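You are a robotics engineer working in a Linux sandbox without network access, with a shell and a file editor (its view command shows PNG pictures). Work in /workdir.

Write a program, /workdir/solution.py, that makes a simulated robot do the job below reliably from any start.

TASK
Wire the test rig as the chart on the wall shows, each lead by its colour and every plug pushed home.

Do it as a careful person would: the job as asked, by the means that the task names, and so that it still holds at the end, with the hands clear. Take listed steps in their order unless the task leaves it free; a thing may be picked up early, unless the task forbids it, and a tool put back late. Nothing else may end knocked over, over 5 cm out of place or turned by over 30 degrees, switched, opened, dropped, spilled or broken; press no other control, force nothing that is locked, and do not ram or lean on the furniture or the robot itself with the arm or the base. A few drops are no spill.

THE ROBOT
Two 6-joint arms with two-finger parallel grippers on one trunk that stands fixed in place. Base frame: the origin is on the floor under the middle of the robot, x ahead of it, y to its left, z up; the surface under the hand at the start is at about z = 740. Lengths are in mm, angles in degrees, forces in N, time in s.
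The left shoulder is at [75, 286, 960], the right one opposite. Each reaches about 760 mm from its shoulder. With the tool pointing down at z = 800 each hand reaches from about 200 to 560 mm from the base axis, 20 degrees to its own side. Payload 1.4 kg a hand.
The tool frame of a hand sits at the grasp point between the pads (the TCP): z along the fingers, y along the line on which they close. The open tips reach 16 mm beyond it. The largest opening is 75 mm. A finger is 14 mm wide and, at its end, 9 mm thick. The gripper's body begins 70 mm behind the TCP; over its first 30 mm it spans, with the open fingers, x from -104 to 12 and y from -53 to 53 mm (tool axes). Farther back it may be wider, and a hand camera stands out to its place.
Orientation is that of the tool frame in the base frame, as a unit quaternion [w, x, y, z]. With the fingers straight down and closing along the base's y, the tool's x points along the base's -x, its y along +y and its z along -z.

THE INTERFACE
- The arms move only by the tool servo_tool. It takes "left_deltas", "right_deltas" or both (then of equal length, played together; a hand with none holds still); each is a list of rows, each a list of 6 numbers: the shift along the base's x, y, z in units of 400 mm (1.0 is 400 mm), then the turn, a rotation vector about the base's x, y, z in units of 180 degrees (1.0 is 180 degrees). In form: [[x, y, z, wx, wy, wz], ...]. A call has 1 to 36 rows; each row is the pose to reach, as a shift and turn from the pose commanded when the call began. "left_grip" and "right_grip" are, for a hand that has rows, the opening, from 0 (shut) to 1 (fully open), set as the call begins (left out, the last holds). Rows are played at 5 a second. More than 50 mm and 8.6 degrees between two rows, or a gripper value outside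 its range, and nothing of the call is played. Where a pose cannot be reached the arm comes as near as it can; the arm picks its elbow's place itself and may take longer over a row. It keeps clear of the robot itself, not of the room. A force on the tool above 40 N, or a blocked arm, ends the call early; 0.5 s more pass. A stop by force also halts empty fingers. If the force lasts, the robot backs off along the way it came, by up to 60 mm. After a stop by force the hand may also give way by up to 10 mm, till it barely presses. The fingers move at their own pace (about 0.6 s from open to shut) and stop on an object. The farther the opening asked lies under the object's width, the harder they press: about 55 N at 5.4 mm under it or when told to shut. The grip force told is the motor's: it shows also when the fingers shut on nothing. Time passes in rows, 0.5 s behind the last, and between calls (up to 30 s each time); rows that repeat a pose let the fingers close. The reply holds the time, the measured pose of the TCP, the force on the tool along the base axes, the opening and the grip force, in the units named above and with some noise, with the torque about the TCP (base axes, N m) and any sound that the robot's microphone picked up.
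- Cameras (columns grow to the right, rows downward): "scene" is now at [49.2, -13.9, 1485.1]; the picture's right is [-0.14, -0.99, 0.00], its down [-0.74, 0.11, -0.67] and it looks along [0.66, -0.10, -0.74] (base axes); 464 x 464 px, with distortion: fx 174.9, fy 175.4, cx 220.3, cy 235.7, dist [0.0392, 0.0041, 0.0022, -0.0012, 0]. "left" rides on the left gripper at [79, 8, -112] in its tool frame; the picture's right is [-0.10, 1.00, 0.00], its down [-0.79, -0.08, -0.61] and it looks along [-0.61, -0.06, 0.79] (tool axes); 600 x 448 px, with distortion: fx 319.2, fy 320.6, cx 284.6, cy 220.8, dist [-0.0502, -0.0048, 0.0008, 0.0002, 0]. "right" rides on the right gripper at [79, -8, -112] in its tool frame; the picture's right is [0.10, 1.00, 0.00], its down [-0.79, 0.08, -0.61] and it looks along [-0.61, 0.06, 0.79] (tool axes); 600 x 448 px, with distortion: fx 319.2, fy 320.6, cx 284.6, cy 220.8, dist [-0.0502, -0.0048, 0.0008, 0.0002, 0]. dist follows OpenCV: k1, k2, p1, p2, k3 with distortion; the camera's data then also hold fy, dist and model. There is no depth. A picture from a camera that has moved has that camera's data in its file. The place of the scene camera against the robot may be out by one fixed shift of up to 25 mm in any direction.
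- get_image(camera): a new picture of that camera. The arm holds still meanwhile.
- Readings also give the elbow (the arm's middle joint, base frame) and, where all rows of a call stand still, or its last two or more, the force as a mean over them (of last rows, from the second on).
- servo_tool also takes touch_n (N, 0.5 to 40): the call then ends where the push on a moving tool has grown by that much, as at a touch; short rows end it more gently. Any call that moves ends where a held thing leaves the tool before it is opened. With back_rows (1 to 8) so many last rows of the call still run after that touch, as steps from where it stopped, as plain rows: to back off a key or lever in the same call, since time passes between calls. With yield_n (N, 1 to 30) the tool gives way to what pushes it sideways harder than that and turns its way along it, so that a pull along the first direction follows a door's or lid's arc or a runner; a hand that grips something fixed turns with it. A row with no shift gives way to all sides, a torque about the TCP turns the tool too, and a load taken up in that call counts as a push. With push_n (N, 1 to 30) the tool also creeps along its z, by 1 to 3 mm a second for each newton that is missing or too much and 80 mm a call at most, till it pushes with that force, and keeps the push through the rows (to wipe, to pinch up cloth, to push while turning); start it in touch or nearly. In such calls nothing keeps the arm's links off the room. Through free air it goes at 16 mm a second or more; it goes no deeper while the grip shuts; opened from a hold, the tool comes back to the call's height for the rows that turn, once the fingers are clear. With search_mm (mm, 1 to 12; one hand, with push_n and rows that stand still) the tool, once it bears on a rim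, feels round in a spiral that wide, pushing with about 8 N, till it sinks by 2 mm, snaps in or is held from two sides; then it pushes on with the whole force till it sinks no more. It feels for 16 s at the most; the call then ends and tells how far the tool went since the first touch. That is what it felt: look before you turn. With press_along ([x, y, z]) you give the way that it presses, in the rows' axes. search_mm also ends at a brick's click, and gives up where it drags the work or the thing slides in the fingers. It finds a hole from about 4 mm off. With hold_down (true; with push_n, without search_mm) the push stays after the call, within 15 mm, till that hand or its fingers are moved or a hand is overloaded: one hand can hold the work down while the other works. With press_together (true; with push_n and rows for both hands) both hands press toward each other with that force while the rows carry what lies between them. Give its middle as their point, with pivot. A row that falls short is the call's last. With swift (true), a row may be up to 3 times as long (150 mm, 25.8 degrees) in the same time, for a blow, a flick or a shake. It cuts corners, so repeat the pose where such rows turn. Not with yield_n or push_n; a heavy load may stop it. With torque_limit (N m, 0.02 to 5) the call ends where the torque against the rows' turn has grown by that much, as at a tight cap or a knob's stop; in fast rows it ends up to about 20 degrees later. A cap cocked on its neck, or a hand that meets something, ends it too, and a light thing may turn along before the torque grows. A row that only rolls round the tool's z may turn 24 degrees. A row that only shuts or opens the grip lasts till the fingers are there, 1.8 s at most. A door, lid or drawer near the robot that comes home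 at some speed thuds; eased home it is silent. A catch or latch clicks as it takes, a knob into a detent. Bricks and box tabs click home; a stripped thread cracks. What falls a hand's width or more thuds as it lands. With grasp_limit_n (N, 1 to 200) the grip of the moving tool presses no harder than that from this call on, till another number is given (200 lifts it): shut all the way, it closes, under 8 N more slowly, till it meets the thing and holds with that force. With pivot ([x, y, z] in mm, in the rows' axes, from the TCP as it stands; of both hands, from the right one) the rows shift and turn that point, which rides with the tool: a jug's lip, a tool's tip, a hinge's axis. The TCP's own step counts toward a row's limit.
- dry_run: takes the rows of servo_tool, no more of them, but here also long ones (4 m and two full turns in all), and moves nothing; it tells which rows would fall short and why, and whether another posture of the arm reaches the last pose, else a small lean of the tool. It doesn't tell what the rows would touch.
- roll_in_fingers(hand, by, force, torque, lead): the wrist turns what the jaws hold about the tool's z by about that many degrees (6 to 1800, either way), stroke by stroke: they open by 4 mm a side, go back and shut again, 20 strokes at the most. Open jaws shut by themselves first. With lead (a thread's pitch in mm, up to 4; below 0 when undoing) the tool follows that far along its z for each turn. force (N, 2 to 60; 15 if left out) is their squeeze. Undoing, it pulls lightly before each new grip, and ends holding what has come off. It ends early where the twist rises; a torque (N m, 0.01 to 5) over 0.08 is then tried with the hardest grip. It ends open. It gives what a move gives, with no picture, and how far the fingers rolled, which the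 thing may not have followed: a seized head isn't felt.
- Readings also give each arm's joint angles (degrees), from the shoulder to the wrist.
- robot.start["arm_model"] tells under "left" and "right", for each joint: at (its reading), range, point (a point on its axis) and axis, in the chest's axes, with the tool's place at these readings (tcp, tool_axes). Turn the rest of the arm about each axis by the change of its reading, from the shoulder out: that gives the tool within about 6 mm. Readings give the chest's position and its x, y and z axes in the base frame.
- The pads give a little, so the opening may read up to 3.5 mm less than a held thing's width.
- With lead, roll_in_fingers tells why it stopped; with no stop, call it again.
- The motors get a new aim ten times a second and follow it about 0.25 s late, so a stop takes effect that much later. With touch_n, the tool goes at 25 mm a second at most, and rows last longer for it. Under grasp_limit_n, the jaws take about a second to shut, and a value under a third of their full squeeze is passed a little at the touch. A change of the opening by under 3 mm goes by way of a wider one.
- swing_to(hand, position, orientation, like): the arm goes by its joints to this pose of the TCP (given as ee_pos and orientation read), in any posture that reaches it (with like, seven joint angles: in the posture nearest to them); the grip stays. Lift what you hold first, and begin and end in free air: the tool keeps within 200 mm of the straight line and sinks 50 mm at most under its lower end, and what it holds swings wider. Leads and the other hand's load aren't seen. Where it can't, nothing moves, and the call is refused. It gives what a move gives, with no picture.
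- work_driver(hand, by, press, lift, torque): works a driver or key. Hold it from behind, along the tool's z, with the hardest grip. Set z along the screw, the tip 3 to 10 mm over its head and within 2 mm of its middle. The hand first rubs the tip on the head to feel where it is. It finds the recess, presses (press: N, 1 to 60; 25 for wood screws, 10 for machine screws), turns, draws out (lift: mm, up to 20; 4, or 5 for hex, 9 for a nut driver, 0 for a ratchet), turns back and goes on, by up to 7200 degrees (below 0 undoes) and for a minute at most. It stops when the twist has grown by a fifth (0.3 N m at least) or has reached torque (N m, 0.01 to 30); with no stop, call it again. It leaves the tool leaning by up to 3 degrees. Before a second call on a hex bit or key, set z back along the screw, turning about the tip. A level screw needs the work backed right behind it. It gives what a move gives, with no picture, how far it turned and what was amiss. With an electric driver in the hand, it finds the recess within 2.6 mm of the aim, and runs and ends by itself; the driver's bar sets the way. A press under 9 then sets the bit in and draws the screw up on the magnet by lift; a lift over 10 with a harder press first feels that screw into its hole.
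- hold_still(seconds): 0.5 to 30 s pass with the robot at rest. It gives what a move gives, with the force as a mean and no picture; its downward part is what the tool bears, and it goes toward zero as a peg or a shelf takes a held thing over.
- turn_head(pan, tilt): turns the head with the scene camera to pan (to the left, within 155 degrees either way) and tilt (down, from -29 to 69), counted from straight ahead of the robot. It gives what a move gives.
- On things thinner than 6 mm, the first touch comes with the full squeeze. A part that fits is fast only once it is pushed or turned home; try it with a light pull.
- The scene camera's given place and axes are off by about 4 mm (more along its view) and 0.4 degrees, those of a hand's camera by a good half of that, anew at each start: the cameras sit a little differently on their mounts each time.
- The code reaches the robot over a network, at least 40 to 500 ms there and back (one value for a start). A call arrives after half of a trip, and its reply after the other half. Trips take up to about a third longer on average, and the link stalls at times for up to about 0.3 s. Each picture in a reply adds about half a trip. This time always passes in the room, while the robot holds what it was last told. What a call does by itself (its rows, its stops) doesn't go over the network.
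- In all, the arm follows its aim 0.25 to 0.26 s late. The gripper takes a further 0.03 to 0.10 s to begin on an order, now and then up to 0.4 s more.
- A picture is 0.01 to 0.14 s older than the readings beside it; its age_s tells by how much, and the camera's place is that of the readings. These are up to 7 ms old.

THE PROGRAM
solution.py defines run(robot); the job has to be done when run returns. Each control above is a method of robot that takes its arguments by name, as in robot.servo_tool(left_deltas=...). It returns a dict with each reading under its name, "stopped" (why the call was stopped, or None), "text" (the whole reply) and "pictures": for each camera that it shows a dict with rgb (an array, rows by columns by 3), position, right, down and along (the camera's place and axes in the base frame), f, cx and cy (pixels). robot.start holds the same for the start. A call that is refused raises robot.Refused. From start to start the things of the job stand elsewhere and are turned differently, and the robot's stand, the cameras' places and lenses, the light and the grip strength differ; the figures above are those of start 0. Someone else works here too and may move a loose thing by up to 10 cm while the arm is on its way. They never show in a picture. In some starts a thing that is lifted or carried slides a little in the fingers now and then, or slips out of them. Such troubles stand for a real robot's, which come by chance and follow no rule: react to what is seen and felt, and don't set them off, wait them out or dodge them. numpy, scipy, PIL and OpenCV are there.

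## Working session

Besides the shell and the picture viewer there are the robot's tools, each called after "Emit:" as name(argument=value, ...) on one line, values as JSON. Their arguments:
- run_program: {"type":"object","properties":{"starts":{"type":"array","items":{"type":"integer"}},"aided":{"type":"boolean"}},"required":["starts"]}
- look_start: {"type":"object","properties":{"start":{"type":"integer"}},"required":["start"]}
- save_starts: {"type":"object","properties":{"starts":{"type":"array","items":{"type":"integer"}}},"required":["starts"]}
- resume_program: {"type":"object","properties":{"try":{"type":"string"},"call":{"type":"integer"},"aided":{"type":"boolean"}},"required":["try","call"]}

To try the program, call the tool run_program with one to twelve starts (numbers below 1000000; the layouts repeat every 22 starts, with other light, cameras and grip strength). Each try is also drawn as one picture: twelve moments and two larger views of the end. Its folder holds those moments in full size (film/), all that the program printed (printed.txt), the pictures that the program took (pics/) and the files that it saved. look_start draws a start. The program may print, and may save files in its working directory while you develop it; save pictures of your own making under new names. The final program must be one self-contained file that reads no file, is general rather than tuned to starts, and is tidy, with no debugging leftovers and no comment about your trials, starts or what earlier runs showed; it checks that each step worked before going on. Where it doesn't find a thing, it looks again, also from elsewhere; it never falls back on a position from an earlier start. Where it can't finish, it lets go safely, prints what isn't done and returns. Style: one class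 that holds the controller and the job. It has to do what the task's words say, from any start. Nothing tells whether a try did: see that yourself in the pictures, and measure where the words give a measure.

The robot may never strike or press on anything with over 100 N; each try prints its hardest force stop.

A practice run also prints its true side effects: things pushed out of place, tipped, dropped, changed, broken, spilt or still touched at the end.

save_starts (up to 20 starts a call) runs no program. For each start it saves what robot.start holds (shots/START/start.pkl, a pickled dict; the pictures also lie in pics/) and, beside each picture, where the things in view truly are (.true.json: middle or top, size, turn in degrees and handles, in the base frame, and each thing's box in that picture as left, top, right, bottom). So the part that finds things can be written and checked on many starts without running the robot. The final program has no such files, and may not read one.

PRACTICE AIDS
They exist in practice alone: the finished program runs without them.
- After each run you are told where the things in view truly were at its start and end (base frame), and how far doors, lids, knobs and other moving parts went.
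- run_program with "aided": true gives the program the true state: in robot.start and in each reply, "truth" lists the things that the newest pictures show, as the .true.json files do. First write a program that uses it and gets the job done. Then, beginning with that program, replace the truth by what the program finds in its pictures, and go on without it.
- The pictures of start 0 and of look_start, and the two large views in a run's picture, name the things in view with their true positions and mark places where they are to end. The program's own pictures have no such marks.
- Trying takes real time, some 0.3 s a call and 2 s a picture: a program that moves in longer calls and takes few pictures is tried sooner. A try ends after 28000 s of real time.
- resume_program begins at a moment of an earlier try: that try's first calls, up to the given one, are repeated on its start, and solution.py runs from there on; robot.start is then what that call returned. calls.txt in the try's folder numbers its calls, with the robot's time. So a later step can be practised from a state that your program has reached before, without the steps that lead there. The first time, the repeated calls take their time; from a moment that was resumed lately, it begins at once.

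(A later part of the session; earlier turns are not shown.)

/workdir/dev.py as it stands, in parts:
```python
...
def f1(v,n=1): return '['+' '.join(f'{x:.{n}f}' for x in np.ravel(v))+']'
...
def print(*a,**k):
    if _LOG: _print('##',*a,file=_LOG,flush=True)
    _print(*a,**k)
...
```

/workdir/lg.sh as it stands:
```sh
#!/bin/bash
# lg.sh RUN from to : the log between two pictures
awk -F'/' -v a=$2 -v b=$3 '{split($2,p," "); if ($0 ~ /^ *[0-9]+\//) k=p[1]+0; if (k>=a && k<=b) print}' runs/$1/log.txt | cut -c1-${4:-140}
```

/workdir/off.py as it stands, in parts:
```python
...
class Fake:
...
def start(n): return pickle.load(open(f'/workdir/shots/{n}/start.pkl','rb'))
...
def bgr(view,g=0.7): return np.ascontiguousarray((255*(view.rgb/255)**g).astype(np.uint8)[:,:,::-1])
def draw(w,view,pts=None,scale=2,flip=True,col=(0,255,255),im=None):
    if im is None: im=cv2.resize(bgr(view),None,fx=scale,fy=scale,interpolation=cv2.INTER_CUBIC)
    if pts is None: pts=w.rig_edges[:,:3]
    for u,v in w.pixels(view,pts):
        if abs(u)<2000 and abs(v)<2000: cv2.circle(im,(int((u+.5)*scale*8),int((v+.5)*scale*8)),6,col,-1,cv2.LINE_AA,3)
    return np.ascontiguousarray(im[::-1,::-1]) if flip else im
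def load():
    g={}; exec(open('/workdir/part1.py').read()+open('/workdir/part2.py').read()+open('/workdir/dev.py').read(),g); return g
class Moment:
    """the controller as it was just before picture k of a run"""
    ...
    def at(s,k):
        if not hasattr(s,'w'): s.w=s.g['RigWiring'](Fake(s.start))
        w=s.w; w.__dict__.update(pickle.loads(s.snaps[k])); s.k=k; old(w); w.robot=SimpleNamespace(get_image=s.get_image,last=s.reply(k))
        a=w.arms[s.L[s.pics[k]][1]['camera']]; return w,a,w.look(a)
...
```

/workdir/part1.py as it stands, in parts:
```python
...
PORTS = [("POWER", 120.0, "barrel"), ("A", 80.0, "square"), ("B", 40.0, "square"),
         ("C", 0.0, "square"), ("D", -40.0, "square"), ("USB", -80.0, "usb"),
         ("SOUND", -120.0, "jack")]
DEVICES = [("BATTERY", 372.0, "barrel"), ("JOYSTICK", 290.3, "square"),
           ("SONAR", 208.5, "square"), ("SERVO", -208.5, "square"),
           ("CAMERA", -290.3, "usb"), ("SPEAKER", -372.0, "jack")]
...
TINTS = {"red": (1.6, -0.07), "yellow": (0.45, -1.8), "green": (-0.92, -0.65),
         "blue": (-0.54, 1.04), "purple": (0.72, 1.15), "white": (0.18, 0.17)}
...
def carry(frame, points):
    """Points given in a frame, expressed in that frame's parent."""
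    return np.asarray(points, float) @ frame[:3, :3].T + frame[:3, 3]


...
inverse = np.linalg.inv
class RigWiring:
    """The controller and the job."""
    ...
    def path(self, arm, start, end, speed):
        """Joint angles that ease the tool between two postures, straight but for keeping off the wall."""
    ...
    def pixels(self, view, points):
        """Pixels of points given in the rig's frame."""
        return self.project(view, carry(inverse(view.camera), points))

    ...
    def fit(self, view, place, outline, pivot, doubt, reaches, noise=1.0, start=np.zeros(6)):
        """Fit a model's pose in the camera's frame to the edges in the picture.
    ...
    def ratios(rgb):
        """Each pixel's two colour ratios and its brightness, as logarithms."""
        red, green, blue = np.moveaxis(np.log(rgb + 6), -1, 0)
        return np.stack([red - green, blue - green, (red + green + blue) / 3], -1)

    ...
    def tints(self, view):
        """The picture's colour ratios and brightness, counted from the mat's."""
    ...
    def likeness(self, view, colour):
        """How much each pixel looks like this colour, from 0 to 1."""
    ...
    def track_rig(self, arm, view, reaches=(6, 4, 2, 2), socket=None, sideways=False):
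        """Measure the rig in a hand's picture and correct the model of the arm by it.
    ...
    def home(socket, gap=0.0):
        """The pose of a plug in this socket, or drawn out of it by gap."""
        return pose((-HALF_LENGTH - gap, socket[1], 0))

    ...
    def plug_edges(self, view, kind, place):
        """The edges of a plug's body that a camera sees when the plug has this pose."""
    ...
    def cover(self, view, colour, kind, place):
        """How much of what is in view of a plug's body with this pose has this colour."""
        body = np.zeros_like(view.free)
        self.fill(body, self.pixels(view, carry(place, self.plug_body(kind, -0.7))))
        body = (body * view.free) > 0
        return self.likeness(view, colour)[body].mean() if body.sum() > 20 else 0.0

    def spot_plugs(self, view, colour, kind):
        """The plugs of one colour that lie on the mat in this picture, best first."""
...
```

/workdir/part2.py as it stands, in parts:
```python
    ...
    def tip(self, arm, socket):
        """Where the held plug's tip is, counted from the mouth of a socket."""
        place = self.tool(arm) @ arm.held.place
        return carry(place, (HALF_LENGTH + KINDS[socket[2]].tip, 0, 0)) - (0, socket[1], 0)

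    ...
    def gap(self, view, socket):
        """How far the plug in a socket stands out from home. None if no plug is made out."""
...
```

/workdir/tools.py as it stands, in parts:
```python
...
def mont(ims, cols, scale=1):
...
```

```bash
cd /workdir && ./lg.sh 023_start10 13 13 900;  ./lg.sh 023_start10 123 147 170; cat t3.py; python t3.py 023_start10 "[5,6,7,8,126,127]"
```

```text
  31/ 13 base [-454.3 51.7 -780.4 -1.2] {'red': [('[-208 412]', 89, np.float64(1.1)), ('[-205 59]', -90, np.float64(1.1))], 'yellow': [('[-153 47]', -85, np.float64(1.13)), ('[-175 401]', 93, np.float64(1.06))], 'green': [('[-211 -55]', 81, np.float64(1.09))], 'blue': [('[-39 -65]', -80, np.float64(1.14)), ('[-92 283]', 98, np.float64(1.13))], 'purple': [('[-51 -413]', -84, np.float64(1.15)), ('[-86 -63]', 96, np.float64(1.1))], 'white': [('[-110 37]', 101, np.float64(1.07)), ('[-38 -308]', -81, np.float64(0.99))]}
  31/ 13 ===== blue SONAR clock 70.5 real 91
 434/123   gap USB [(0.6, 0.74), (1.1, 0.57), (3.6, 0.56), (7.6, 0.58), (9.7, 0.32)] cover 0.92 rig 0.74 T[443 -131 783] -88.0 88
 434/123   inspect USB [0 0 80] 0.74 206 [-0.7 1.2 -0.2 -0.0 0.0 0.3]
 434/123 ===== green SERVO clock 980.4 real 1229
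 436/124 seen green [-211 -55] [('[-212 -56]', 82, np.float64(1.08))]
 438/125 seen green [-238 -110] [('[-212 -56]', 81, np.float64(1.09))]
 440/126 seen green [-100 -110] [('[-212 -56]', 81, np.float64(1.09))]
 442/127 seen green [-238 110] [('[-212 -56]', 81, np.float64(1.09))]
 444/128 seen green [-100 110] [('[-212 -56]', 81, np.float64(1.09))]
 446/129 seen green [-238 -330] [('[-212 -56]', 81, np.float64(1.09))]
 448/130 seen green [-100 -330] [('[-212 -56]', 81, np.float64(1.09))]
 451/131 seen green [-238 330] [('[-212 -56]', 81, np.float64(1.09))]
 453/132 seen green [-100 330] [('[-212 -56]', 81, np.float64(1.09))]
 453/132 taking green right [0 -45 0]
 456/133   hover [-211.4 -55.3 -34.1] 80 1.07 0.93
 458/134   at 14 [-211.7 -55.4 -34.0] 80 0.9 miss [-0.3 1.2 11.9]
 460/135   at 0 [-211.8 -55.1 -34.4] 80 0.89 miss [-0.7 1.2 -0.3]
 461/135   width 15.7 49.7
 464/136   rig 0.89 686 [0.0 -1.2] [0.5 -0.2 -1.4 0.1 0.2 0.0]
 466/137   rig 0.9 526 [0.7 0.1 0.1 0.0 -0.1 0.1]
 466/137   held 0.81 64 [-0.1 0.7 0.1]
 466/137   before [-4.3 0.2 2.1]
 467/137   push 0.0 [0.7 0.6 3.2] T[433 -257 785] -89.0 90
 469/137   trimmed [0.7 -0.1 2.6] T[433 -258 784] -89.0 90
 470/137   push 3.5 [0.7 0.1 2.1] T[434 -258 784] -89.0 90
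 471/137   push 3.5 [8.0 0.1 0.8] T[441 -258 783] -89.0 88
 472/137   heard snap
 472/137   push 17.5 [13.1 0.5 0.3] T[446 -258 782] -89.0 88
 473/137   push 3.5 [13.3 0.2 0.7] T[446 -258 782] -89.0 89
 477/138   gap SERVO [(0.3, 0.78), (0.5, 0.84), (4.5, 0.68), (6.8, 0.53), (9.4, 0.51)] cover 0.97 rig 0.72 T[446 -258 782] -90.0 89
 477/138   inspect SERVO [0 0 80] 0.72 237 [0.5 0.7 0.3 -0.0 -0.1 0.3]
 477/138 ===== green D clock 1071.8 real 1346
 479/139 seen green [-150 -40] []
 481/140 seen green [-100 -110] []
 483/141 seen green [-238 -110] []
 485/142 seen green [-100 110] []
 487/143 seen green [-238 110] []
 489/144 seen green [-100 -330] []
 491/145 seen green [-238 -330] []
 494/146 seen green [-100 330] []
 496/147 seen green [-238 330] []
## green plug for D: no loose green plug was found
 498/147 ===== green D clock 1110.2 real 1390
from off import *
from tools import mont
L=pickle.load(open(f'/workdir/runs/{sys.argv[1]}/rec.pkl','rb')); P=[(k['camera'],r) for n,k,r in L if n=='get_image']; ims=[]
for j in eval(sys.argv[2]):
    c,r=P[j]; i=cv2.imdecode(np.frombuffer(r['pictures'][c]['rgb'],np.uint8),1)[:,:,::-1]
    i=np.ascontiguousarray((255*((i if c=='scene' else i[::-1,::-1])[:448]/255)**.7).astype(np.uint8)); cv2.putText(i,str(j),(5,30),0,1,(0,255,255),2); ims.append(i)
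cv2.imwrite('tmp/a.png',mont(ims,3 if len(ims)>4 else 2,0.7 if len(ims)>4 else 1))
```

View /workdir/tmp/a.png

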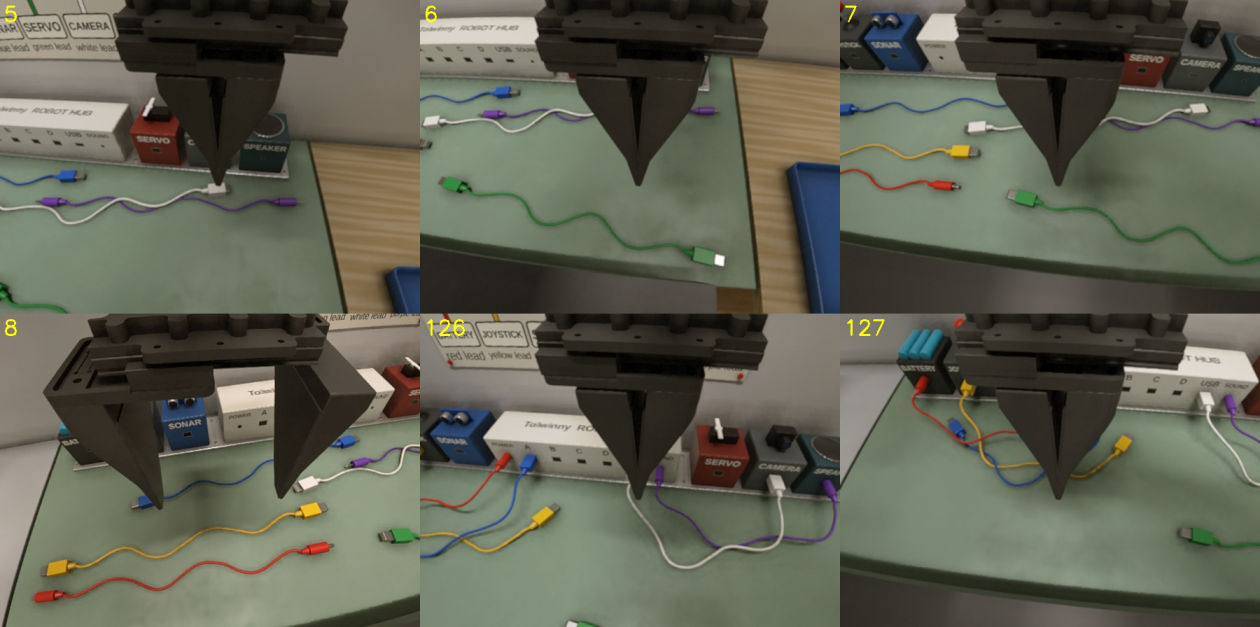

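```bash
cd /workdir && cat > t41.py <<'EOF'
from off import *
from tools import mont
g=load(); globals().update(g)
ims=[]
for run,k,c in eval(sys.argv[1]):
    w,a,v=Moment(run,g).at(k); w.track_rig(a,v); t=w.tints(v)
    wanted=np.array(TINTS[c]); part=t[...,:2]@wanted/(wanted@wanted); stray=np.linalg.norm(t[...,:2]-part[...,None]*wanted,axis=-1)/np.linalg.norm(wanted)
    L=w.likeness(v,c)
    f=lambda x:cv2.cvtColor((255*np.clip(x,0,1)).astype(np.uint8),cv2.COLOR_GRAY2BGR)[::-1,::-1]
    ims+=[np.ascontiguousarray(x) for x in (bgr(v)[::-1,::-1],f(part*1.5+.1),f(L))]
    print(run,k,[(f1(p.place[:2,3],0),round(p.score,2)) for p in w.spot_plugs(v,c,w.leads[c][0][2] if w.leads else 'square')])
    if len(sys.argv)>2:
        u,vv=eval(sys.argv[2]); print(part[::-1,::-1][vv-12:vv+13:3,u-21:u+22:3]); print(stray[::-1,::-1][vv-12:vv+13:3,u-21:u+22:3]);print(t[::-1,::-1][vv-12:vv+13:3,u-21:u+22:3,2])
cv2.imwrite('tmp/a.png',mont(ims,3,0.8))
EOF
python t41.py "[('023_start10',6,'green')]" "(408,366)"
```

```text
023_start10 6 [('[-212 -53]', np.float64(1.03))]
[[ 0.02  0.63  0.38  0.34  0.42  0.4   0.24  0.1   0.03 -0.02 -0.06 -0.04 -0.02 -0.04 -0.03]
 [ 0.79  1.17  0.37  0.36  0.34  0.33  0.37  0.36  0.4   0.37  0.24  0.07 -0.04 -0.04 -0.05]
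 [ 0.73  1.07  0.36  0.34  0.33  0.33  0.34  0.33  0.33  0.34  0.36  0.35  0.07 -0.06 -0.06]
 [ 0.79  1.06  0.31  0.3   0.33  0.32  0.33  0.32  0.34  0.33  0.36  0.3  -0.16 -0.19 -0.15]
 [ 0.75  0.74  0.32  0.31  0.33  0.3   0.3   0.31  0.3   0.32  0.34  0.2  -0.21 -0.23 -0.23]
 [ 0.36  0.52  0.3   0.32  0.32  0.31  0.31  0.31  0.32  0.32  0.31  0.06 -0.21 -0.22 -0.22]
 [ 0.12  0.55  0.47  0.36  0.32  0.32  0.3   0.3   0.29  0.31  0.31 -0.03 -0.21 -0.22 -0.22]
 [-0.07 -0.05  0.02  0.22  0.51  0.5   0.37  0.34  0.32  0.32  0.31 -0.05 -0.21 -0.22 -0.21]
 [-0.04 -0.05 -0.09 -0.09 -0.1  -0.06  0.03  0.22  0.46  0.52  0.41  0.18 -0.19 -0.22 -0.23]]
[[0.05 0.15 0.05 0.05 0.06 0.08 0.08 0.06 0.04 0.03 0.02 0.02 0.03 0.04 0.03]
 [0.1  0.14 0.04 0.06 0.05 0.04 0.04 0.04 0.05 0.07 0.1  0.05 0.03 0.03 0.02]
 [0.05 0.12 0.04 0.05 0.05 0.05 0.05 0.04 0.05 0.06 0.05 0.07 0.05 0.03 0.03]
 [0.05 0.16 0.03 0.04 0.04 0.04 0.04 0.04 0.05 0.05 0.06 0.05 0.04 0.02 0.02]
 [0.17 0.09 0.04 0.04 0.04 0.05 0.06 0.05 0.04 0.05 0.06 0.05 0.07 0.07 0.07]
 [0.11 0.06 0.04 0.04 0.05 0.03 0.05 0.05 0.05 0.04 0.05 0.01 0.07 0.08 0.08]
 [0.08 0.1  0.06 0.04 0.04 0.05 0.04 0.04 0.05 0.05 0.05 0.03 0.08 0.08 0.08]
 [0.03 0.02 0.04 0.08 0.16 0.13 0.05 0.04 0.04 0.05 0.05 0.04 0.08 0.08 0.08]
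 [0.04 0.02 0.04 0.02 0.03 0.04 0.05 0.1  0.12 0.12 0.08 0.08 0.03 0.07 0.07]]
[[-0.64 -1.23 -0.26 -0.16 -0.35 -0.49 -0.47 -0.4  -0.34 -0.28 -0.24 -0.23 -0.19 -0.17 -0.13]
 [-1.05 -1.42 -0.19 -0.13 -0.11 -0.11 -0.15 -0.18 -0.36 -0.48 -0.5  -0.32 -0.21 -0.18 -0.15]
 [-0.67 -1.2  -0.17 -0.13 -0.12 -0.1  -0.11 -0.09 -0.12 -0.12 -0.14 -0.24 -0.36 -0.28 -0.2 ]
 [-0.81 -1.17 -0.1  -0.09 -0.11 -0.07 -0.09 -0.09 -0.11 -0.12 -0.15 -0.17  0.59  0.27 -0.14]
 [-1.25 -0.82 -0.1  -0.11 -0.11 -0.07 -0.07 -0.09 -0.08 -0.1  -0.12 -0.11  1.06  1.1   1.07]
 [-1.14 -0.52 -0.09 -0.1  -0.08 -0.09 -0.09 -0.09 -0.08 -0.07 -0.09  0.13  1.11  1.12  1.11]
 [-0.72 -0.81 -0.43 -0.18 -0.09 -0.08 -0.07 -0.07 -0.07 -0.07 -0.09  0.32  1.12  1.12  1.12]
 [-0.22 -0.27 -0.4  -0.65 -0.87 -0.69 -0.36 -0.17 -0.1  -0.08 -0.07  0.36  1.12  1.12  1.12]
 [-0.16 -0.2  -0.24 -0.21 -0.23 -0.3  -0.45 -0.69 -0.8  -0.66 -0.38 -0.45  0.24  0.74  0.99]]
```

View /workdir/tmp/a.png

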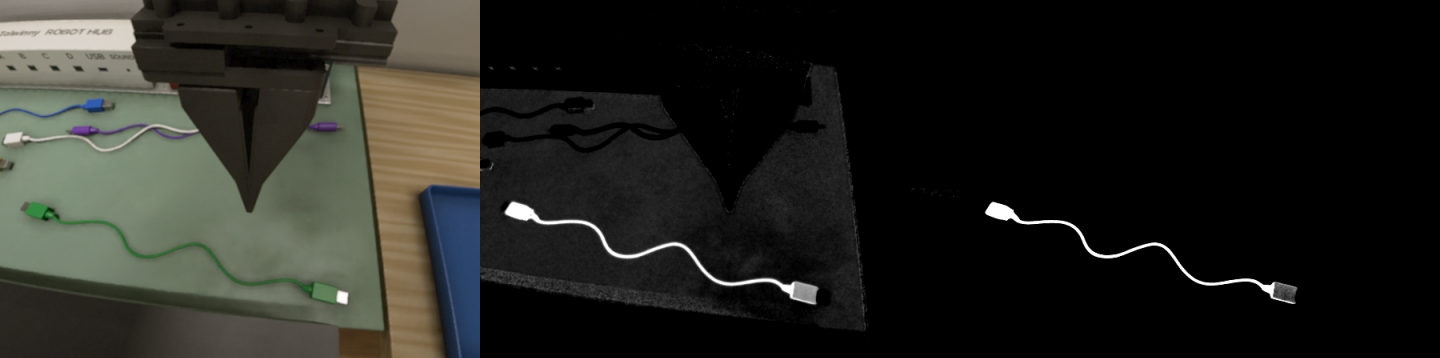

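```bash
cd /workdir && cat t28.py t31.py; grep -h "gap \(SPEAKER\|SOUND\|POWER\|BATTERY\)" runs/023*/log.txt | cut -c1-150
```

```text
# gap fits on the inspection pictures of a run
from off import *
import re
g=load(); globals().update(g)
for run in sys.argv[1:]:
    M=Moment(run,g); import os
    f=f'runs/{run}/log.txt' if os.path.exists(f'runs/{run}/log.txt') else f'runs/{run}/printed.txt'
    out=[]
    for l in open(f):
        m=re.match(r' *\d+/ *(\d+) +(?:inspect) (\w+) .*?(T\[(\d+).*)?$',l)
        if not m: continue
        k=int(m[1]); s,=[s for s in PORTS+DEVICES if s[0]==m[2]]
        w,a,v=M.at(k); w.note=lambda *a:None; w.track_rig(a,v,sideways=True); r=w.gap(v,s)
        out.append(f"{k}{s[0][:3]} {r if r is None else round(r,1)} s{w.last_gap[0]:.2f} c{w.last_gap[1]:.2f} r{v.rig.share:.2f} {f1(v.rig.change[:3],0)}")
    print(run,' | '.join(out))
# inspection pictures with the rig's and the plug's edges
from off import *
from tools import mont
g=load(); globals().update(g); ims=[]
for run,k,name in eval(sys.argv[1]):
    M=Moment(run,g); s,=[s for s in PORTS+DEVICES if s[0]==name]
    w,a,v=M.at(k); w.note=lambda *a:None; ok=w.track_rig(a,v,sideways=True); r=w.gap(v,s); P=w.last_gap[2]
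    S=3; im=cv2.resize(bgr(v),None,fx=S,fy=S,interpolation=cv2.INTER_CUBIC)
    if len(sys.argv)<3:
        draw(w,v,carry(P,w.plug_edges(v,s[2],inverse(v.camera)@P)[:,:3]),S,False,(255,0,255),im); draw(w,v,None,S,False,(0,255,255),im)
    x,y=(w.pixels(v,np.array([0,s[1],0.]))*S).astype(int); im=cv2.copyMakeBorder(im,*[400]*4,cv2.BORDER_CONSTANT)
    im=np.ascontiguousarray(im[y+150:y+650,x+190:x+610][::-1,::-1]); cv2.putText(im,f'{k} {name} {r and round(r,1)} {v.rig.share:.2f}',(5,20),0,.7,(0,255,255),2); ims.append(im)
cv2.imwrite('tmp/a.png',mont(ims,3))
 160/ 48   gap BATTERY [(0.3, 0.84), (1.3, 0.77), (3.5, 0.61), (7.6, 0.53), (10.1, 0.57)] cover 1.0 rig 0.94 T[544 272 782] -90.0 89
 184/ 55   gap POWER [(0.5, 0.77), (1.2, 0.8), (3.0, 0.46), (6.4, 0.45), (10.5, 0.48)] cover 1.0 rig 0.71 T[544 21 782] -91.0 89
 196/ 57   gap POWER [(0.2, 0.8), (1.1, 0.67), (3.2, 0.58), (6.7, 0.43), (11.1, 0.5)] cover 1.0 rig 0.66 T[544 20 782] -91.0 89
 223/ 64   gap SPEAKER [(0.8, 0.84), (1.5, 0.85), (3.3, 0.67), (7.5, 0.66), (10.2, 0.52)] cover 0.99 rig 0.7 
 235/ 66   gap SPEAKER [(0.6, 0.79), (1.1, 0.85), (3.9, 0.63), (7.4, 0.6), (9.2, 0.58)] cover 0.99 rig 0.77 
 258/ 73   gap SOUND [(0.9, 0.9), (1.1, 0.87), (4.4, 0.73), (6.5, 0.66), (10.1, 0.47)] cover 1.0 rig 0.76 
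 365/102   gap SPEAKER [(0.7, 0.79), (1.0, 0.81), (4.1, 0.59), (8.0, 0.69), (10.2, 0.58)] cover 1.0 rig 0.78 
 371/105   gap SOUND [(0.9, 0.94), (1.1, 0.91), (4.1, 0.77), (6.9, 0.69), (9.4, 0.59)] cover 1.0 rig 0.73 
 386/111   gap POWER [(0.3, 0.68), (1.0, 0.63), (3.7, 0.41), (6.2, 0.53), (10.2, 0.47)] cover 1.0 rig 0.66 T[544 20 782] -91.0 89
 392/114   gap BATTERY [(0.3, 0.8), (1.0, 0.77), (2.3, 0.62), (6.8, 0.45), (9.6, 0.46)] cover 1.0 rig 0.87 T[544 272 782] -90.0 89
 238/ 69   gap BATTERY [(0.3, 0.84), (1.2, 0.83), (3.7, 0.62), (6.4, 0.54), (10.8, 0.42)] cover 1.0 rig 0.92 T[443 322 783] -89.0 88
 263/ 76   gap POWER [(0.2, 0.68), (0.7, 0.71), (4.1, 0.58), (7.2, 0.5), (10.8, 0.59)] cover 1.0 rig 0.66 T[443 71 783] -92.0 87
 292/ 83   gap SPEAKER [(0.7, 0.25), (2.3, 0.24), (2.4, 0.26), (8.2, 0.34), (10.2, 0.33)] cover 0.0 rig 0.61 
 294/ 84   gap SPEAKER [(1.5, 0.27), (1.7, 0.17), (3.5, 0.21), (7.2, 0.15), (11.3, 0.3)] cover 0.16 rig 0.87 
 296/ 85   gap SPEAKER [(1.1, 0.13), (1.3, 0.23), (3.2, 0.13), (6.8, 0.15), (10.8, 0.29)] cover 0.0 rig 0.75 
 300/ 86   gap SPEAKER [(1.3, 0.27), (1.4, 0.3), (3.4, 0.27), (7.5, 0.44), (9.9, 0.37)] cover 0.0 rig 0.7 
 302/ 87   gap SPEAKER [(1.2, 0.33), (2.1, 0.27), (3.6, 0.28), (7.1, 0.27), (10.7, 0.31)] cover 0.02 rig 0.79 
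 304/ 88   gap SPEAKER [(0.9, 0.25), (1.1, 0.15), (3.1, 0.13), (8.3, 0.16), (10.7, 0.2)] cover 0.0 rig 0.79 
 337/ 98   gap SPEAKER [(0.2, 0.74), (1.3, 0.85), (4.6, 0.64), (7.7, 0.62), (10.4, 0.57)] cover 0.99 rig 0.71 
 349/100   gap SPEAKER [(1.3, 0.78), (1.4, 0.74), (4.0, 0.57), (7.6, 0.55), (9.1, 0.6)] cover 0.99 rig 0.66 
 372/107   gap SOUND [(1.3, 0.61), (1.6, 0.64), (2.5, 0.59), (7.1, 0.69), (10.3, 0.32)] cover 0.94 rig 0.7 
 385/109   gap SOUND [(0.5, 0.66), (1.1, 0.57), (3.8, 0.52), (6.6, 0.56), (9.7, 0.54)] cover 1.0 rig 0.75 
 617/183   gap SPEAKER [(1.2, 0.71), (1.5, 0.74), (4.7, 0.52), (7.1, 0.51), (11.2, 0.7)] cover 0.99 rig 0.76 
 623/186   gap SOUND [(0.4, 0.64), (1.0, 0.61), (3.6, 0.55), (7.0, 0.53), (10.4, 0.38)] cover 1.0 rig 0.75 
 165/ 51   gap BATTERY [(1.3, 0.77), (1.6, 0.8), (2.8, 0.59), (7.2, 0.57), (9.2, 0.49)] cover 1.0 rig 0.87 T[493 272 781] -90.0 94
 177/ 53   gap BATTERY [(1.4, 0.84), (1.4, 0.84), (2.3, 0.74), (6.3, 0.57), (10.1, 0.49)] cover 1.0 rig 0.94 T[493 272 781] -89.0 94
 201/ 60   gap POWER [(0.9, 0.65), (1.7, 0.64), (1.9, 0.71), (6.5, 0.46), (10.9, 0.51)] cover 0.99 rig 0.59 T[494 20 781] -90.0 92
 213/ 62   gap POWER [(0.6, 0.62), (1.6, 0.7), (2.0, 0.55), (6.8, 0.57), (9.8, 0.35)] cover 0.99 rig 0.57 T[494 20 782] -90.0 91
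 238/ 69   gap SPEAKER [(0.9, 0.9), (1.9, 0.83), (4.4, 0.74), (7.0, 0.66), (11.1, 0.58)] cover 0.99 rig 0.64 
 262/ 76   gap SOUND [(0.5, 0.95), (0.7, 0.88), (3.6, 0.7), (7.4, 0.62), (9.6, 0.54)] cover 1.0 rig 0.75 
 360/105   gap SPEAKER [(0.9, 0.92), (1.7, 0.86), (3.9, 0.66), (8.0, 0.63), (9.4, 0.58)] cover 1.0 rig 0.59 
 366/108   gap SOUND [(0.8, 0.88), (1.0, 0.81), (4.2, 0.68), (7.3, 0.61), (10.9, 0.63)] cover 1.0 rig 0.72 
 178/ 57   gap BATTERY [(1.0, 0.87), (2.0, 0.76), (2.1, 0.72), (6.5, 0.59), (9.8, 0.49)] cover 1.0 rig 0.85 T[494 222 782] -90.0 91
 211/ 67   gap POWER [(0.5, 0.8), (0.6, 0.84), (3.2, 0.64), (7.2, 0.64), (9.8, 0.5)] cover 1.0 rig 0.79 T[494 -30 783] -90.0 88
 236/ 74   gap SPEAKER [(1.2, 0.81), (2.1, 0.75), (2.2, 0.78), (6.8, 0.76), (10.2, 0.66)] cover 0.99 rig 0.65 
 248/ 76   gap SPEAKER [(1.0, 0.8), (2.1, 0.78), (2.1, 0.82), (7.2, 0.73), (10.3, 0.73)] cover 0.99 rig 0.69 
 252/ 77   gap SPEAKER [(1.5, 0.77), (2.0, 0.89), (4.2, 0.67), (7.6, 0.61), (9.6, 0.7)] cover 0.99 rig 0.65 
 264/ 79   gap SPEAKER [(1.1, 0.83), (2.1, 0.88), (4.5, 0.7), (7.6, 0.66), (10.4, 0.65)] cover 0.99 rig 0.65 
 289/ 86   gap SOUND [(0.7, 0.92), (0.7, 0.93), (4.1, 0.75), (7.0, 0.58), (9.5, 0.52)] cover 1.0 rig 0.81 
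 446/133   gap SPEAKER [(0.6, 0.8), (1.7, 0.84), (4.2, 0.82), (6.9, 0.69), (9.2, 0.68)] cover 0.99 rig 0.63 
 458/135   gap SPEAKER [(1.4, 0.78), (1.5, 0.85), (4.3, 0.7), (8.0, 0.65), (9.5, 0.64)] cover 0.99 rig 0.65 
 460/136   gap SPEAKER [(0.4, 0.82), (1.7, 0.84), (4.5, 0.7), (7.1, 0.65), (9.1, 0.69)] cover 0.99 rig 0.59 
 466/139   gap SOUND [(0.7, 0.9), (0.9, 0.83), (4.5, 0.76), (7.1, 0.65), (9.9, 0.58)] cover 1.0 rig 0.75 
 173/ 53   gap BATTERY [(1.7, 0.63), (2.0, 0.78), (3.4, 0.73), (7.1, 0.43), (9.8, 0.45)] cover 1.0 rig 0.87 T[492 222 782] -90.0 89
 184/ 55   gap BATTERY [(0.2, 0.66), (1.1, 0.62), (3.1, 0.49), (7.0, 0.37), (9.9, 0.36)] cover 1.0 rig 0.91 T[494 222 782] -90.0 90
 211/ 62   gap POWER [(0.4, 0.61), (2.1, 0.55), (2.7, 0.63), (6.7, 0.53), (9.4, 0.53)] cover 0.98 rig 0.65 T[492 -30 782] -90.0 90
 223/ 64   gap POWER [(0.2, 0.62), (0.8, 0.6), (3.4, 0.47), (7.0, 0.45), (10.5, 0.49)] cover 0.99 rig 0.79 T[494 -30 782] -90.0 90
 253/ 71   gap SPEAKER [(0.8, 0.58), (1.6, 0.72), (4.7, 0.59), (6.2, 0.66), (9.4, 0.61)] cover 0.99 rig 0.74 
 265/ 73   gap SPEAKER [(0.9, 0.73), (1.3, 0.81), (4.1, 0.62), (6.9, 0.52), (10.0, 0.49)] cover 0.99 rig 0.71 
 290/ 80   gap SOUND [(0.2, 0.85), (0.3, 0.89), (4.4, 0.71), (7.4, 0.64), (10.1, 0.48)] cover 0.99 rig 0.77 
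 404/112   gap SPEAKER [(1.2, 0.89), (1.3, 0.86), (4.5, 0.61), (6.3, 0.44), (10.9, 0.54)] cover 0.99 rig 0.74 
 410/115   gap SOUND [(0.2, 0.7), (0.4, 0.65), (4.1, 0.52), (6.8, 0.5), (10.1, 0.59)] cover 0.99 rig 0.75 
 241/ 71   gap BATTERY [(0.1, 0.59), (1.4, 0.55), (3.2, 0.46), (6.4, 0.5), (10.1, 0.45)] cover 1.0 rig 0.94 T[494 222 782] -89.0 90
 265/ 78   gap POWER [(0.3, 0.57), (0.6, 0.65), (3.9, 0.36), (6.7, 0.41), (10.3, 0.44)] cover 0.98 rig 0.79 T[494 -30 782] -91.0 89
 345/ 99   gap SPEAKER [(1.3, 0.66), (2.0, 0.67), (2.4, 0.55), (7.6, 0.49), (9.1, 0.4)] cover 0.99 rig 0.77 
 357/101   gap SPEAKER [(0.6, 0.65), (1.5, 0.66), (2.5, 0.68), (7.6, 0.49), (10.1, 0.44)] cover 0.98 rig 0.82 
 361/102   gap SPEAKER [(1.2, 0.66), (1.4, 0.64), (2.4, 0.55), (7.8, 0.5), (9.8, 0.41)] cover 1.0 rig 0.77 
 373/104   gap SPEAKER [(1.1, 0.6), (1.4, 0.61), (2.5, 0.45), (6.7, 0.48), (11.1, 0.42)] cover 0.99 rig 0.78 
 400/111   gap SOUND [(-0.8, 0.42), (2.7, 0.57), (3.0, 0.54), (7.0, 0.47), (9.4, 0.28)] cover 1.0 rig 0.83 
 411/113   gap SOUND [(0.5, 0.61), (0.8, 0.55), (4.6, 0.37), (7.1, 0.47), (10.0, 0.33)] cover 0.99 rig 0.78 
```

```bash
cd /workdir && cat > t42.py <<'EOF'
# inspection pictures, rectified onto the plane z=0 (top view), with a scale of x
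from off import *
from tools import mont
g=load(); globals().update(g); ims=[]
for run,k,name in eval(sys.argv[1]):
    M=Moment(run,g); s,=[s for s in PORTS+DEVICES if s[0]==name]
    w,a,v=M.at(k); w.note=lambda *a:None; ok=w.track_rig(a,v,sideways=True); r=w.gap(v,s); P=w.home(s)
    S=5; im=cv2.resize(bgr(v),None,fx=S,fy=S,interpolation=cv2.INTER_CUBIC)
    raw=im.copy()
    draw(w,v,carry(P,w.plug_edges(v,s[2],inverse(v.camera)@P)[:,:3]),S,False,(0,255,0),im); draw(w,v,None,S,False,(0,255,255),im)
    x,y=(w.pixels(v,np.array([-15,s[1],0.]))*S).astype(int); o=[]
    for i in (raw,im):
        i=cv2.copyMakeBorder(i,*[400]*4,cv2.BORDER_CONSTANT); o.append(i[y+290:y+510,x+160:x+640][::-1,::-1])
    im=np.ascontiguousarray(np.vstack(o)); cv2.putText(im,f'{run[4:]} {k} {name} {r and round(r,1)} {v.rig.share:.2f}',(5,20),0,.7,(0,255,255),2); ims.append(im)
cv2.imwrite('tmp/a.png',mont(ims,3))
EOF
python t42.py "[('023_start3',77,'SPEAKER'),('023_start8',99,'SPEAKER'),('023_start10',107,'SOUND'),('023_start4',53,'BATTERY'),('023_start4',62,'POWER'),('023_start4',64,'POWER')]"
```

```text
(no output)
```

View /workdir/tmp/a.png

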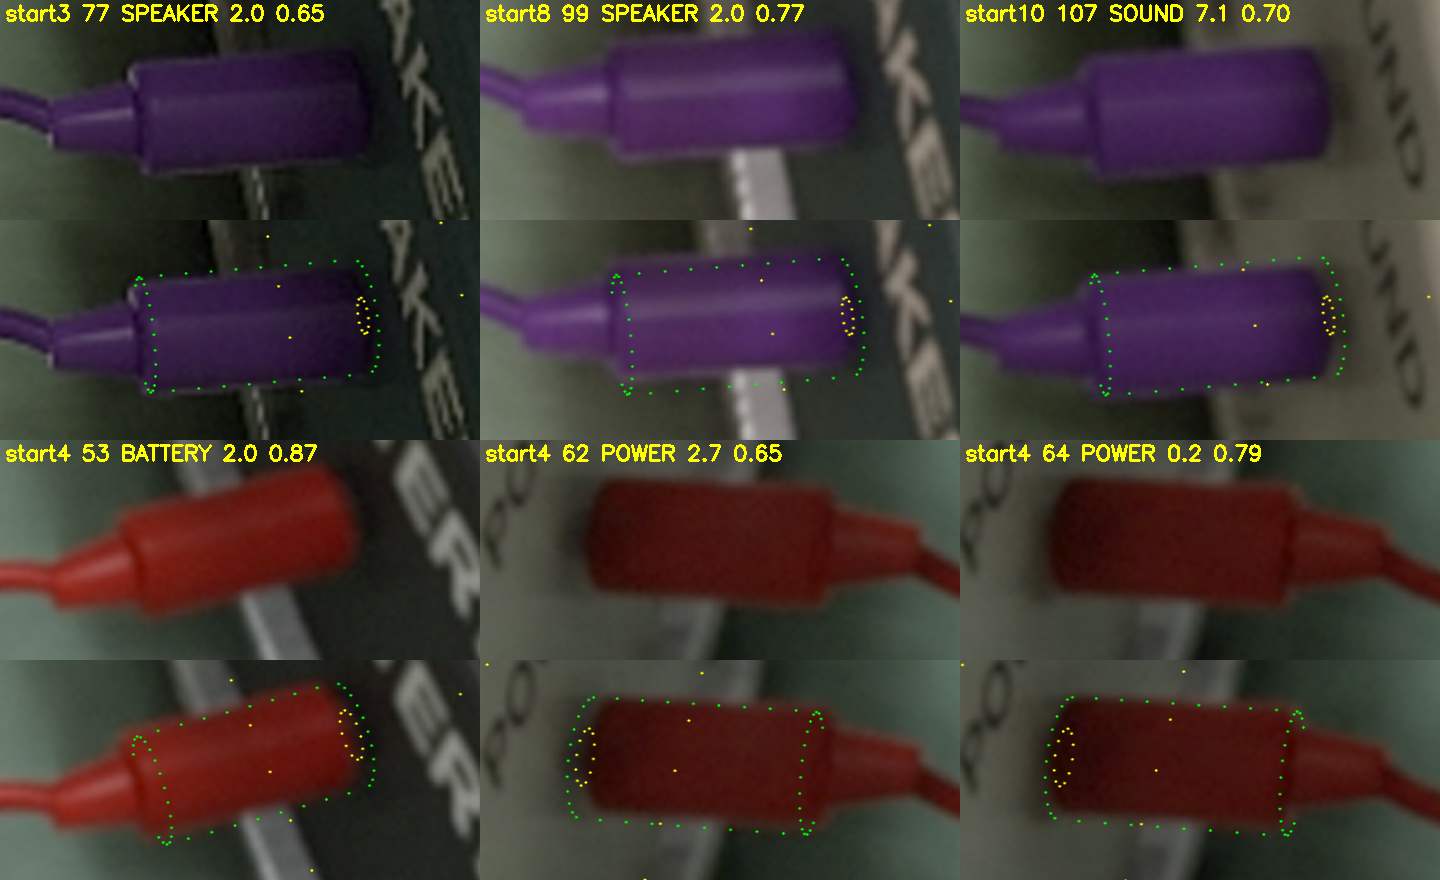

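```bash
cd /workdir && cat > t43.py <<'EOF'
# variants of the gap fit on all inspection pictures
from off import *
import re,os
g=load(); globals().update(g)
if not os.path.exists('tmp/insp.pkl') or len(sys.argv)>1:
    D=[]
    for run in sorted(r for r in os.listdir('runs') if r[:3] in ('023',)+tuple(sys.argv[1:])):
        M=Moment(run,g); lines=open(f'runs/{run}/log.txt').read().split('\n')
        for l in lines:
            m=re.match(r' *\d+/ *(\d+) +gap (\w+) .*?(T\[(\d+).*)?$',l)
            if not m: continue
            k=int(m[1]); s,=[s for s in PORTS+DEVICES if s[0]==m[2]]
            w,a,v=M.at(k); w.note=lambda *a:None; w.track_rig(a,v,sideways=True)
            if s not in w.plugged: continue
            v.rig=SimpleNamespace(share=v.rig.share); w.tints(v); v.rgb=v.rgb.astype(np.uint8); v.mat=w.ratios(v.rgb[:1,:1].astype(np.float32))[0,0]-v.tint[0,0]; v.tint=v.soft=None
            D.append((run,k,s,w.plugged[s],v,int(m[4])%50 if m[4] else None))
    pickle.dump(D,open('tmp/insp.pkl','wb'))
D=pickle.load(open('tmp/insp.pkl','rb')); w=RigWiring(Fake(start(0)))
def gap(v,s,colour,mode):
    v=SimpleNamespace(**vars(v)); v.rgb=v.rgb.astype(np.float32); v.soft=np.sqrt(v.rgb+4)/4; v.tint=w.ratios(v.rgb)-v.mat
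    if mode&1: v.soft=(w.ratios(v.rgb)*(1,1,0.5)).astype(np.float32)
    doubt=np.diag(np.array([3.0,1,1,1,1.5,1.5])**2); fits=[]
    for gp in (0,2,4,7,10):
        place=inverse(v.camera)@w.home(s,gp)
        fits.append(w.fit(v,place,lambda p:w.plug_edges(v,s[2],p),place,doubt,(6,5,4,3) if mode&2 else (3,2,2),0.7))
    best=max(fits,key=lambda f:f.share); place=v.camera@best.place
    return -13-place[0,3] if w.cover(v,colour,s[2],place)>.25 else np.nan
R={}
for run,k,s,c,v,t in D:
    r=[gap(v,s,c,m) for m in range(4)]; R.setdefault(s[0],[]).append((run[2:3]+'s'+run[9:],k,t,r))
for n,L in R.items():
    A=np.array([x[3] for x in L]); med=np.nanmedian(A,0); print(n,len(L),'median',med,'mad',np.nanmedian(np.abs(A-med),0))
    for x in L:
        if np.nanmax(np.abs(np.nan_to_num(x[3]-med)))>.8: print('      ',x[:3],f1(x[3]))
EOF
python t43.py
```

```text
SONAR 7 median [0.21 0.56 0.03 0.33] mad [0.34 0.28 0.18 0.35]
       ('3s10', 164, 43) [2.2 2.3 2.5 2.4]
       ('3s4', 20, 45) [-0.2 -0.3 -0.1 -0.0]
A 6 median [-0.13 -0.06 -0.19 -0.35] mad [0.08 0.07 0.06 0.22]
JOYSTICK 7 median [ 0.36 -0.11  0.44 -0.11] mad [0.16 0.19 0.14 0.25]
       ('3s3', 20, 45) [0.9 1.2 0.9 1.5]
       ('3s4', 34, 45) [0.1 1.0 0.3 -0.5]
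       ('3s8', 34, 45) [0.3 -0.5 0.4 0.9]
B 8 median [-0.12  0.2  -0.09 -0.22] mad [0.28 0.32 0.27 0.3 ]
       ('3s0', 109, 45) [0.7 1.5 0.8 1.5]
       ('3s10', 173, 45) [-0.1 0.7 -0.0 0.7]
       ('3s2', 112, 45) [0.7 0.5 0.8 0.9]
BATTERY 9 median [ 1.07 -0.22  1.06  0.05] mad [0.75 0.26 0.57 0.43]
       ('3s2', 53, 43) [1.4 0.5 1.6 1.0]
       ('3s4', 53, 42) [2.0 2.0 3.0 3.1]
       ('3s4', 55, 44) [0.3 -0.5 0.5 0.0]
       ('3s8', 71, 44) [0.1 -0.5 1.1 -0.3]
POWER 10 median [0.51 0.9  0.63 0.96] mad [0.32 0.33 0.34 0.51]
       ('3s2', 60, 44) [1.9 1.8 1.2 1.6]
       ('3s2', 62, 44) [1.6 0.8 1.4 1.5]
       ('3s4', 62, 42) [2.7 2.7 2.2 2.3]
SPEAKER 28 median [1.33 0.85 1.35 0.73] mad [0.27 0.24 0.19 0.24]
       ('3s3', 74, None) [2.1 1.2 1.8 1.3]
       ('3s3', 76, None) [2.1 1.3 1.9 1.2]
       ('3s3', 133, None) [4.2 0.7 1.4 0.6]
       ('3s8', 101, None) [2.3 0.4 1.4 0.4]
SOUND 13 median [0.71 1.08 0.72 1.02] mad [0.23 0.23 0.17 0.14]
       ('3s10', 107, None) [7.1 2.0 1.4 1.7]
       ('3s8', 111, None) [2.7 3.2 3.2 3.1]
CAMERA 11 median [0.69 0.73 0.77 0.89] mad [0.17 0.13 0.17 0.12]
USB 11 median [0.51 0.61 0.61 0.72] mad [0.12 0.07 0.08 0.11]
       ('3s3', 140, 44) [1.5 0.6 0.6 0.7]
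SERVO 11 median [0.48 0.69 0.5  0.95] mad [0.37 0.34 0.36 0.33]
       ('3s3', 107, 45) [1.0 1.0 1.3 1.7]
       ('3s3', 138, 45) [1.5 1.1 1.2 1.4]
D 9 median [0.09 0.75 0.15 0.58] mad [0.23 0.11 0.25 0.23]
```

```bash
cd /workdir && cat > t44.py <<'EOF'
# far looks: anchored and plain rig fits
from off import *
from tools import mont
import re,os
g=load(); globals().update(g); ims=[]
for run in sorted(r for r in os.listdir('runs') if r[:3]==sys.argv[1]):
    M=Moment(run,g); sock=None
    for l in open(f'runs/{run}/log.txt'):
        if '=====' in l: sock,=[s for s in PORTS+DEVICES if s[0]==l.split('=====')[1].split()[1]]
        m=re.match(r' *\d+/ *(\d+) +rig [\d.]+ \d+ \[.*\] \[',l)
        if not m or sock[0] not in sys.argv[2:]: continue
        k=int(m[1]); o=[]
        for kw in (dict(socket=sock),dict(),dict(reaches=(14,9,6,4,2,2))):
            w,a,v=M.at(k); w.track_rig(a,v,**kw); o.append(f'{v.rig.share:.2f} {v.rig.matched:.0f} {f1(w.tip(a,sock))}')
            if 'socket' in kw:
                st=v.start[1:3]
                S=4; im=cv2.resize(bgr(v,.5),None,fx=S,fy=S,interpolation=cv2.INTER_CUBIC); draw(w,v,None,S,False,(0,255,255),im)
                x,y=(w.pixels(v,np.array([0,sock[1],0.]))*S).astype(int); im=np.ascontiguousarray(cv2.copyMakeBorder(im,*[400]*4,cv2.BORDER_CONSTANT)[y+200:y+600,x+170:x+630][::-1,::-1]); cv2.putText(im,f'{run[4:]} {k}',(5,20),0,.7,(0,255,255),2); ims.append(im)
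        print(run,k,sock[0],f1(st),' | '.join(o))
cv2.imwrite('tmp/a.png',mont(ims[:9],3))
EOF
python t44.py 023 SPEAKER
```

```text
023_start0 62 SPEAKER [-1.8 -1.0] 0.83 465 [-31.7 -0.6 -5.6] | 0.82 414 [-31.8 -0.7 -5.6] | 0.76 382 [-31.8 -0.7 -5.5]
023_start10 81 SPEAKER [-4.0 -3.8] 0.50 258 [-26.7 2.2 -3.8] | 0.48 235 [-21.5 -0.2 -4.5] | 0.52 257 [-25.4 2.8 -3.5]
023_start10 96 SPEAKER [-1.8 -2.2] 0.55 295 [-27.5 1.2 -6.3] | 0.61 295 [-29.2 0.4 -6.8] | 0.57 282 [-26.8 1.4 -5.9]
023_start2 67 SPEAKER [-1.5 0.0] 0.83 428 [-28.2 3.0 -8.8] | 0.82 399 [-28.3 3.0 -8.8] | 0.78 377 [-28.3 3.0 -8.8]
023_start3 72 SPEAKER [-2.8 0.0] 0.84 434 [-28.7 3.9 -8.7] | 0.82 401 [-28.9 3.8 -8.7] | 0.81 397 [-28.8 3.8 -8.6]
023_start4 69 SPEAKER [0.0 0.8] 0.73 404 [-29.0 0.7 -7.4] | 0.69 349 [-29.1 0.6 -7.5] | 0.76 378 [-28.9 0.7 -7.5]
023_start8 97 SPEAKER [-0.8 0.2] 0.78 387 [-28.9 -0.0 -6.6] | 0.82 356 [-29.1 -0.2 -6.6] | 0.64 283 [-27.4 -0.2 -5.2]
```

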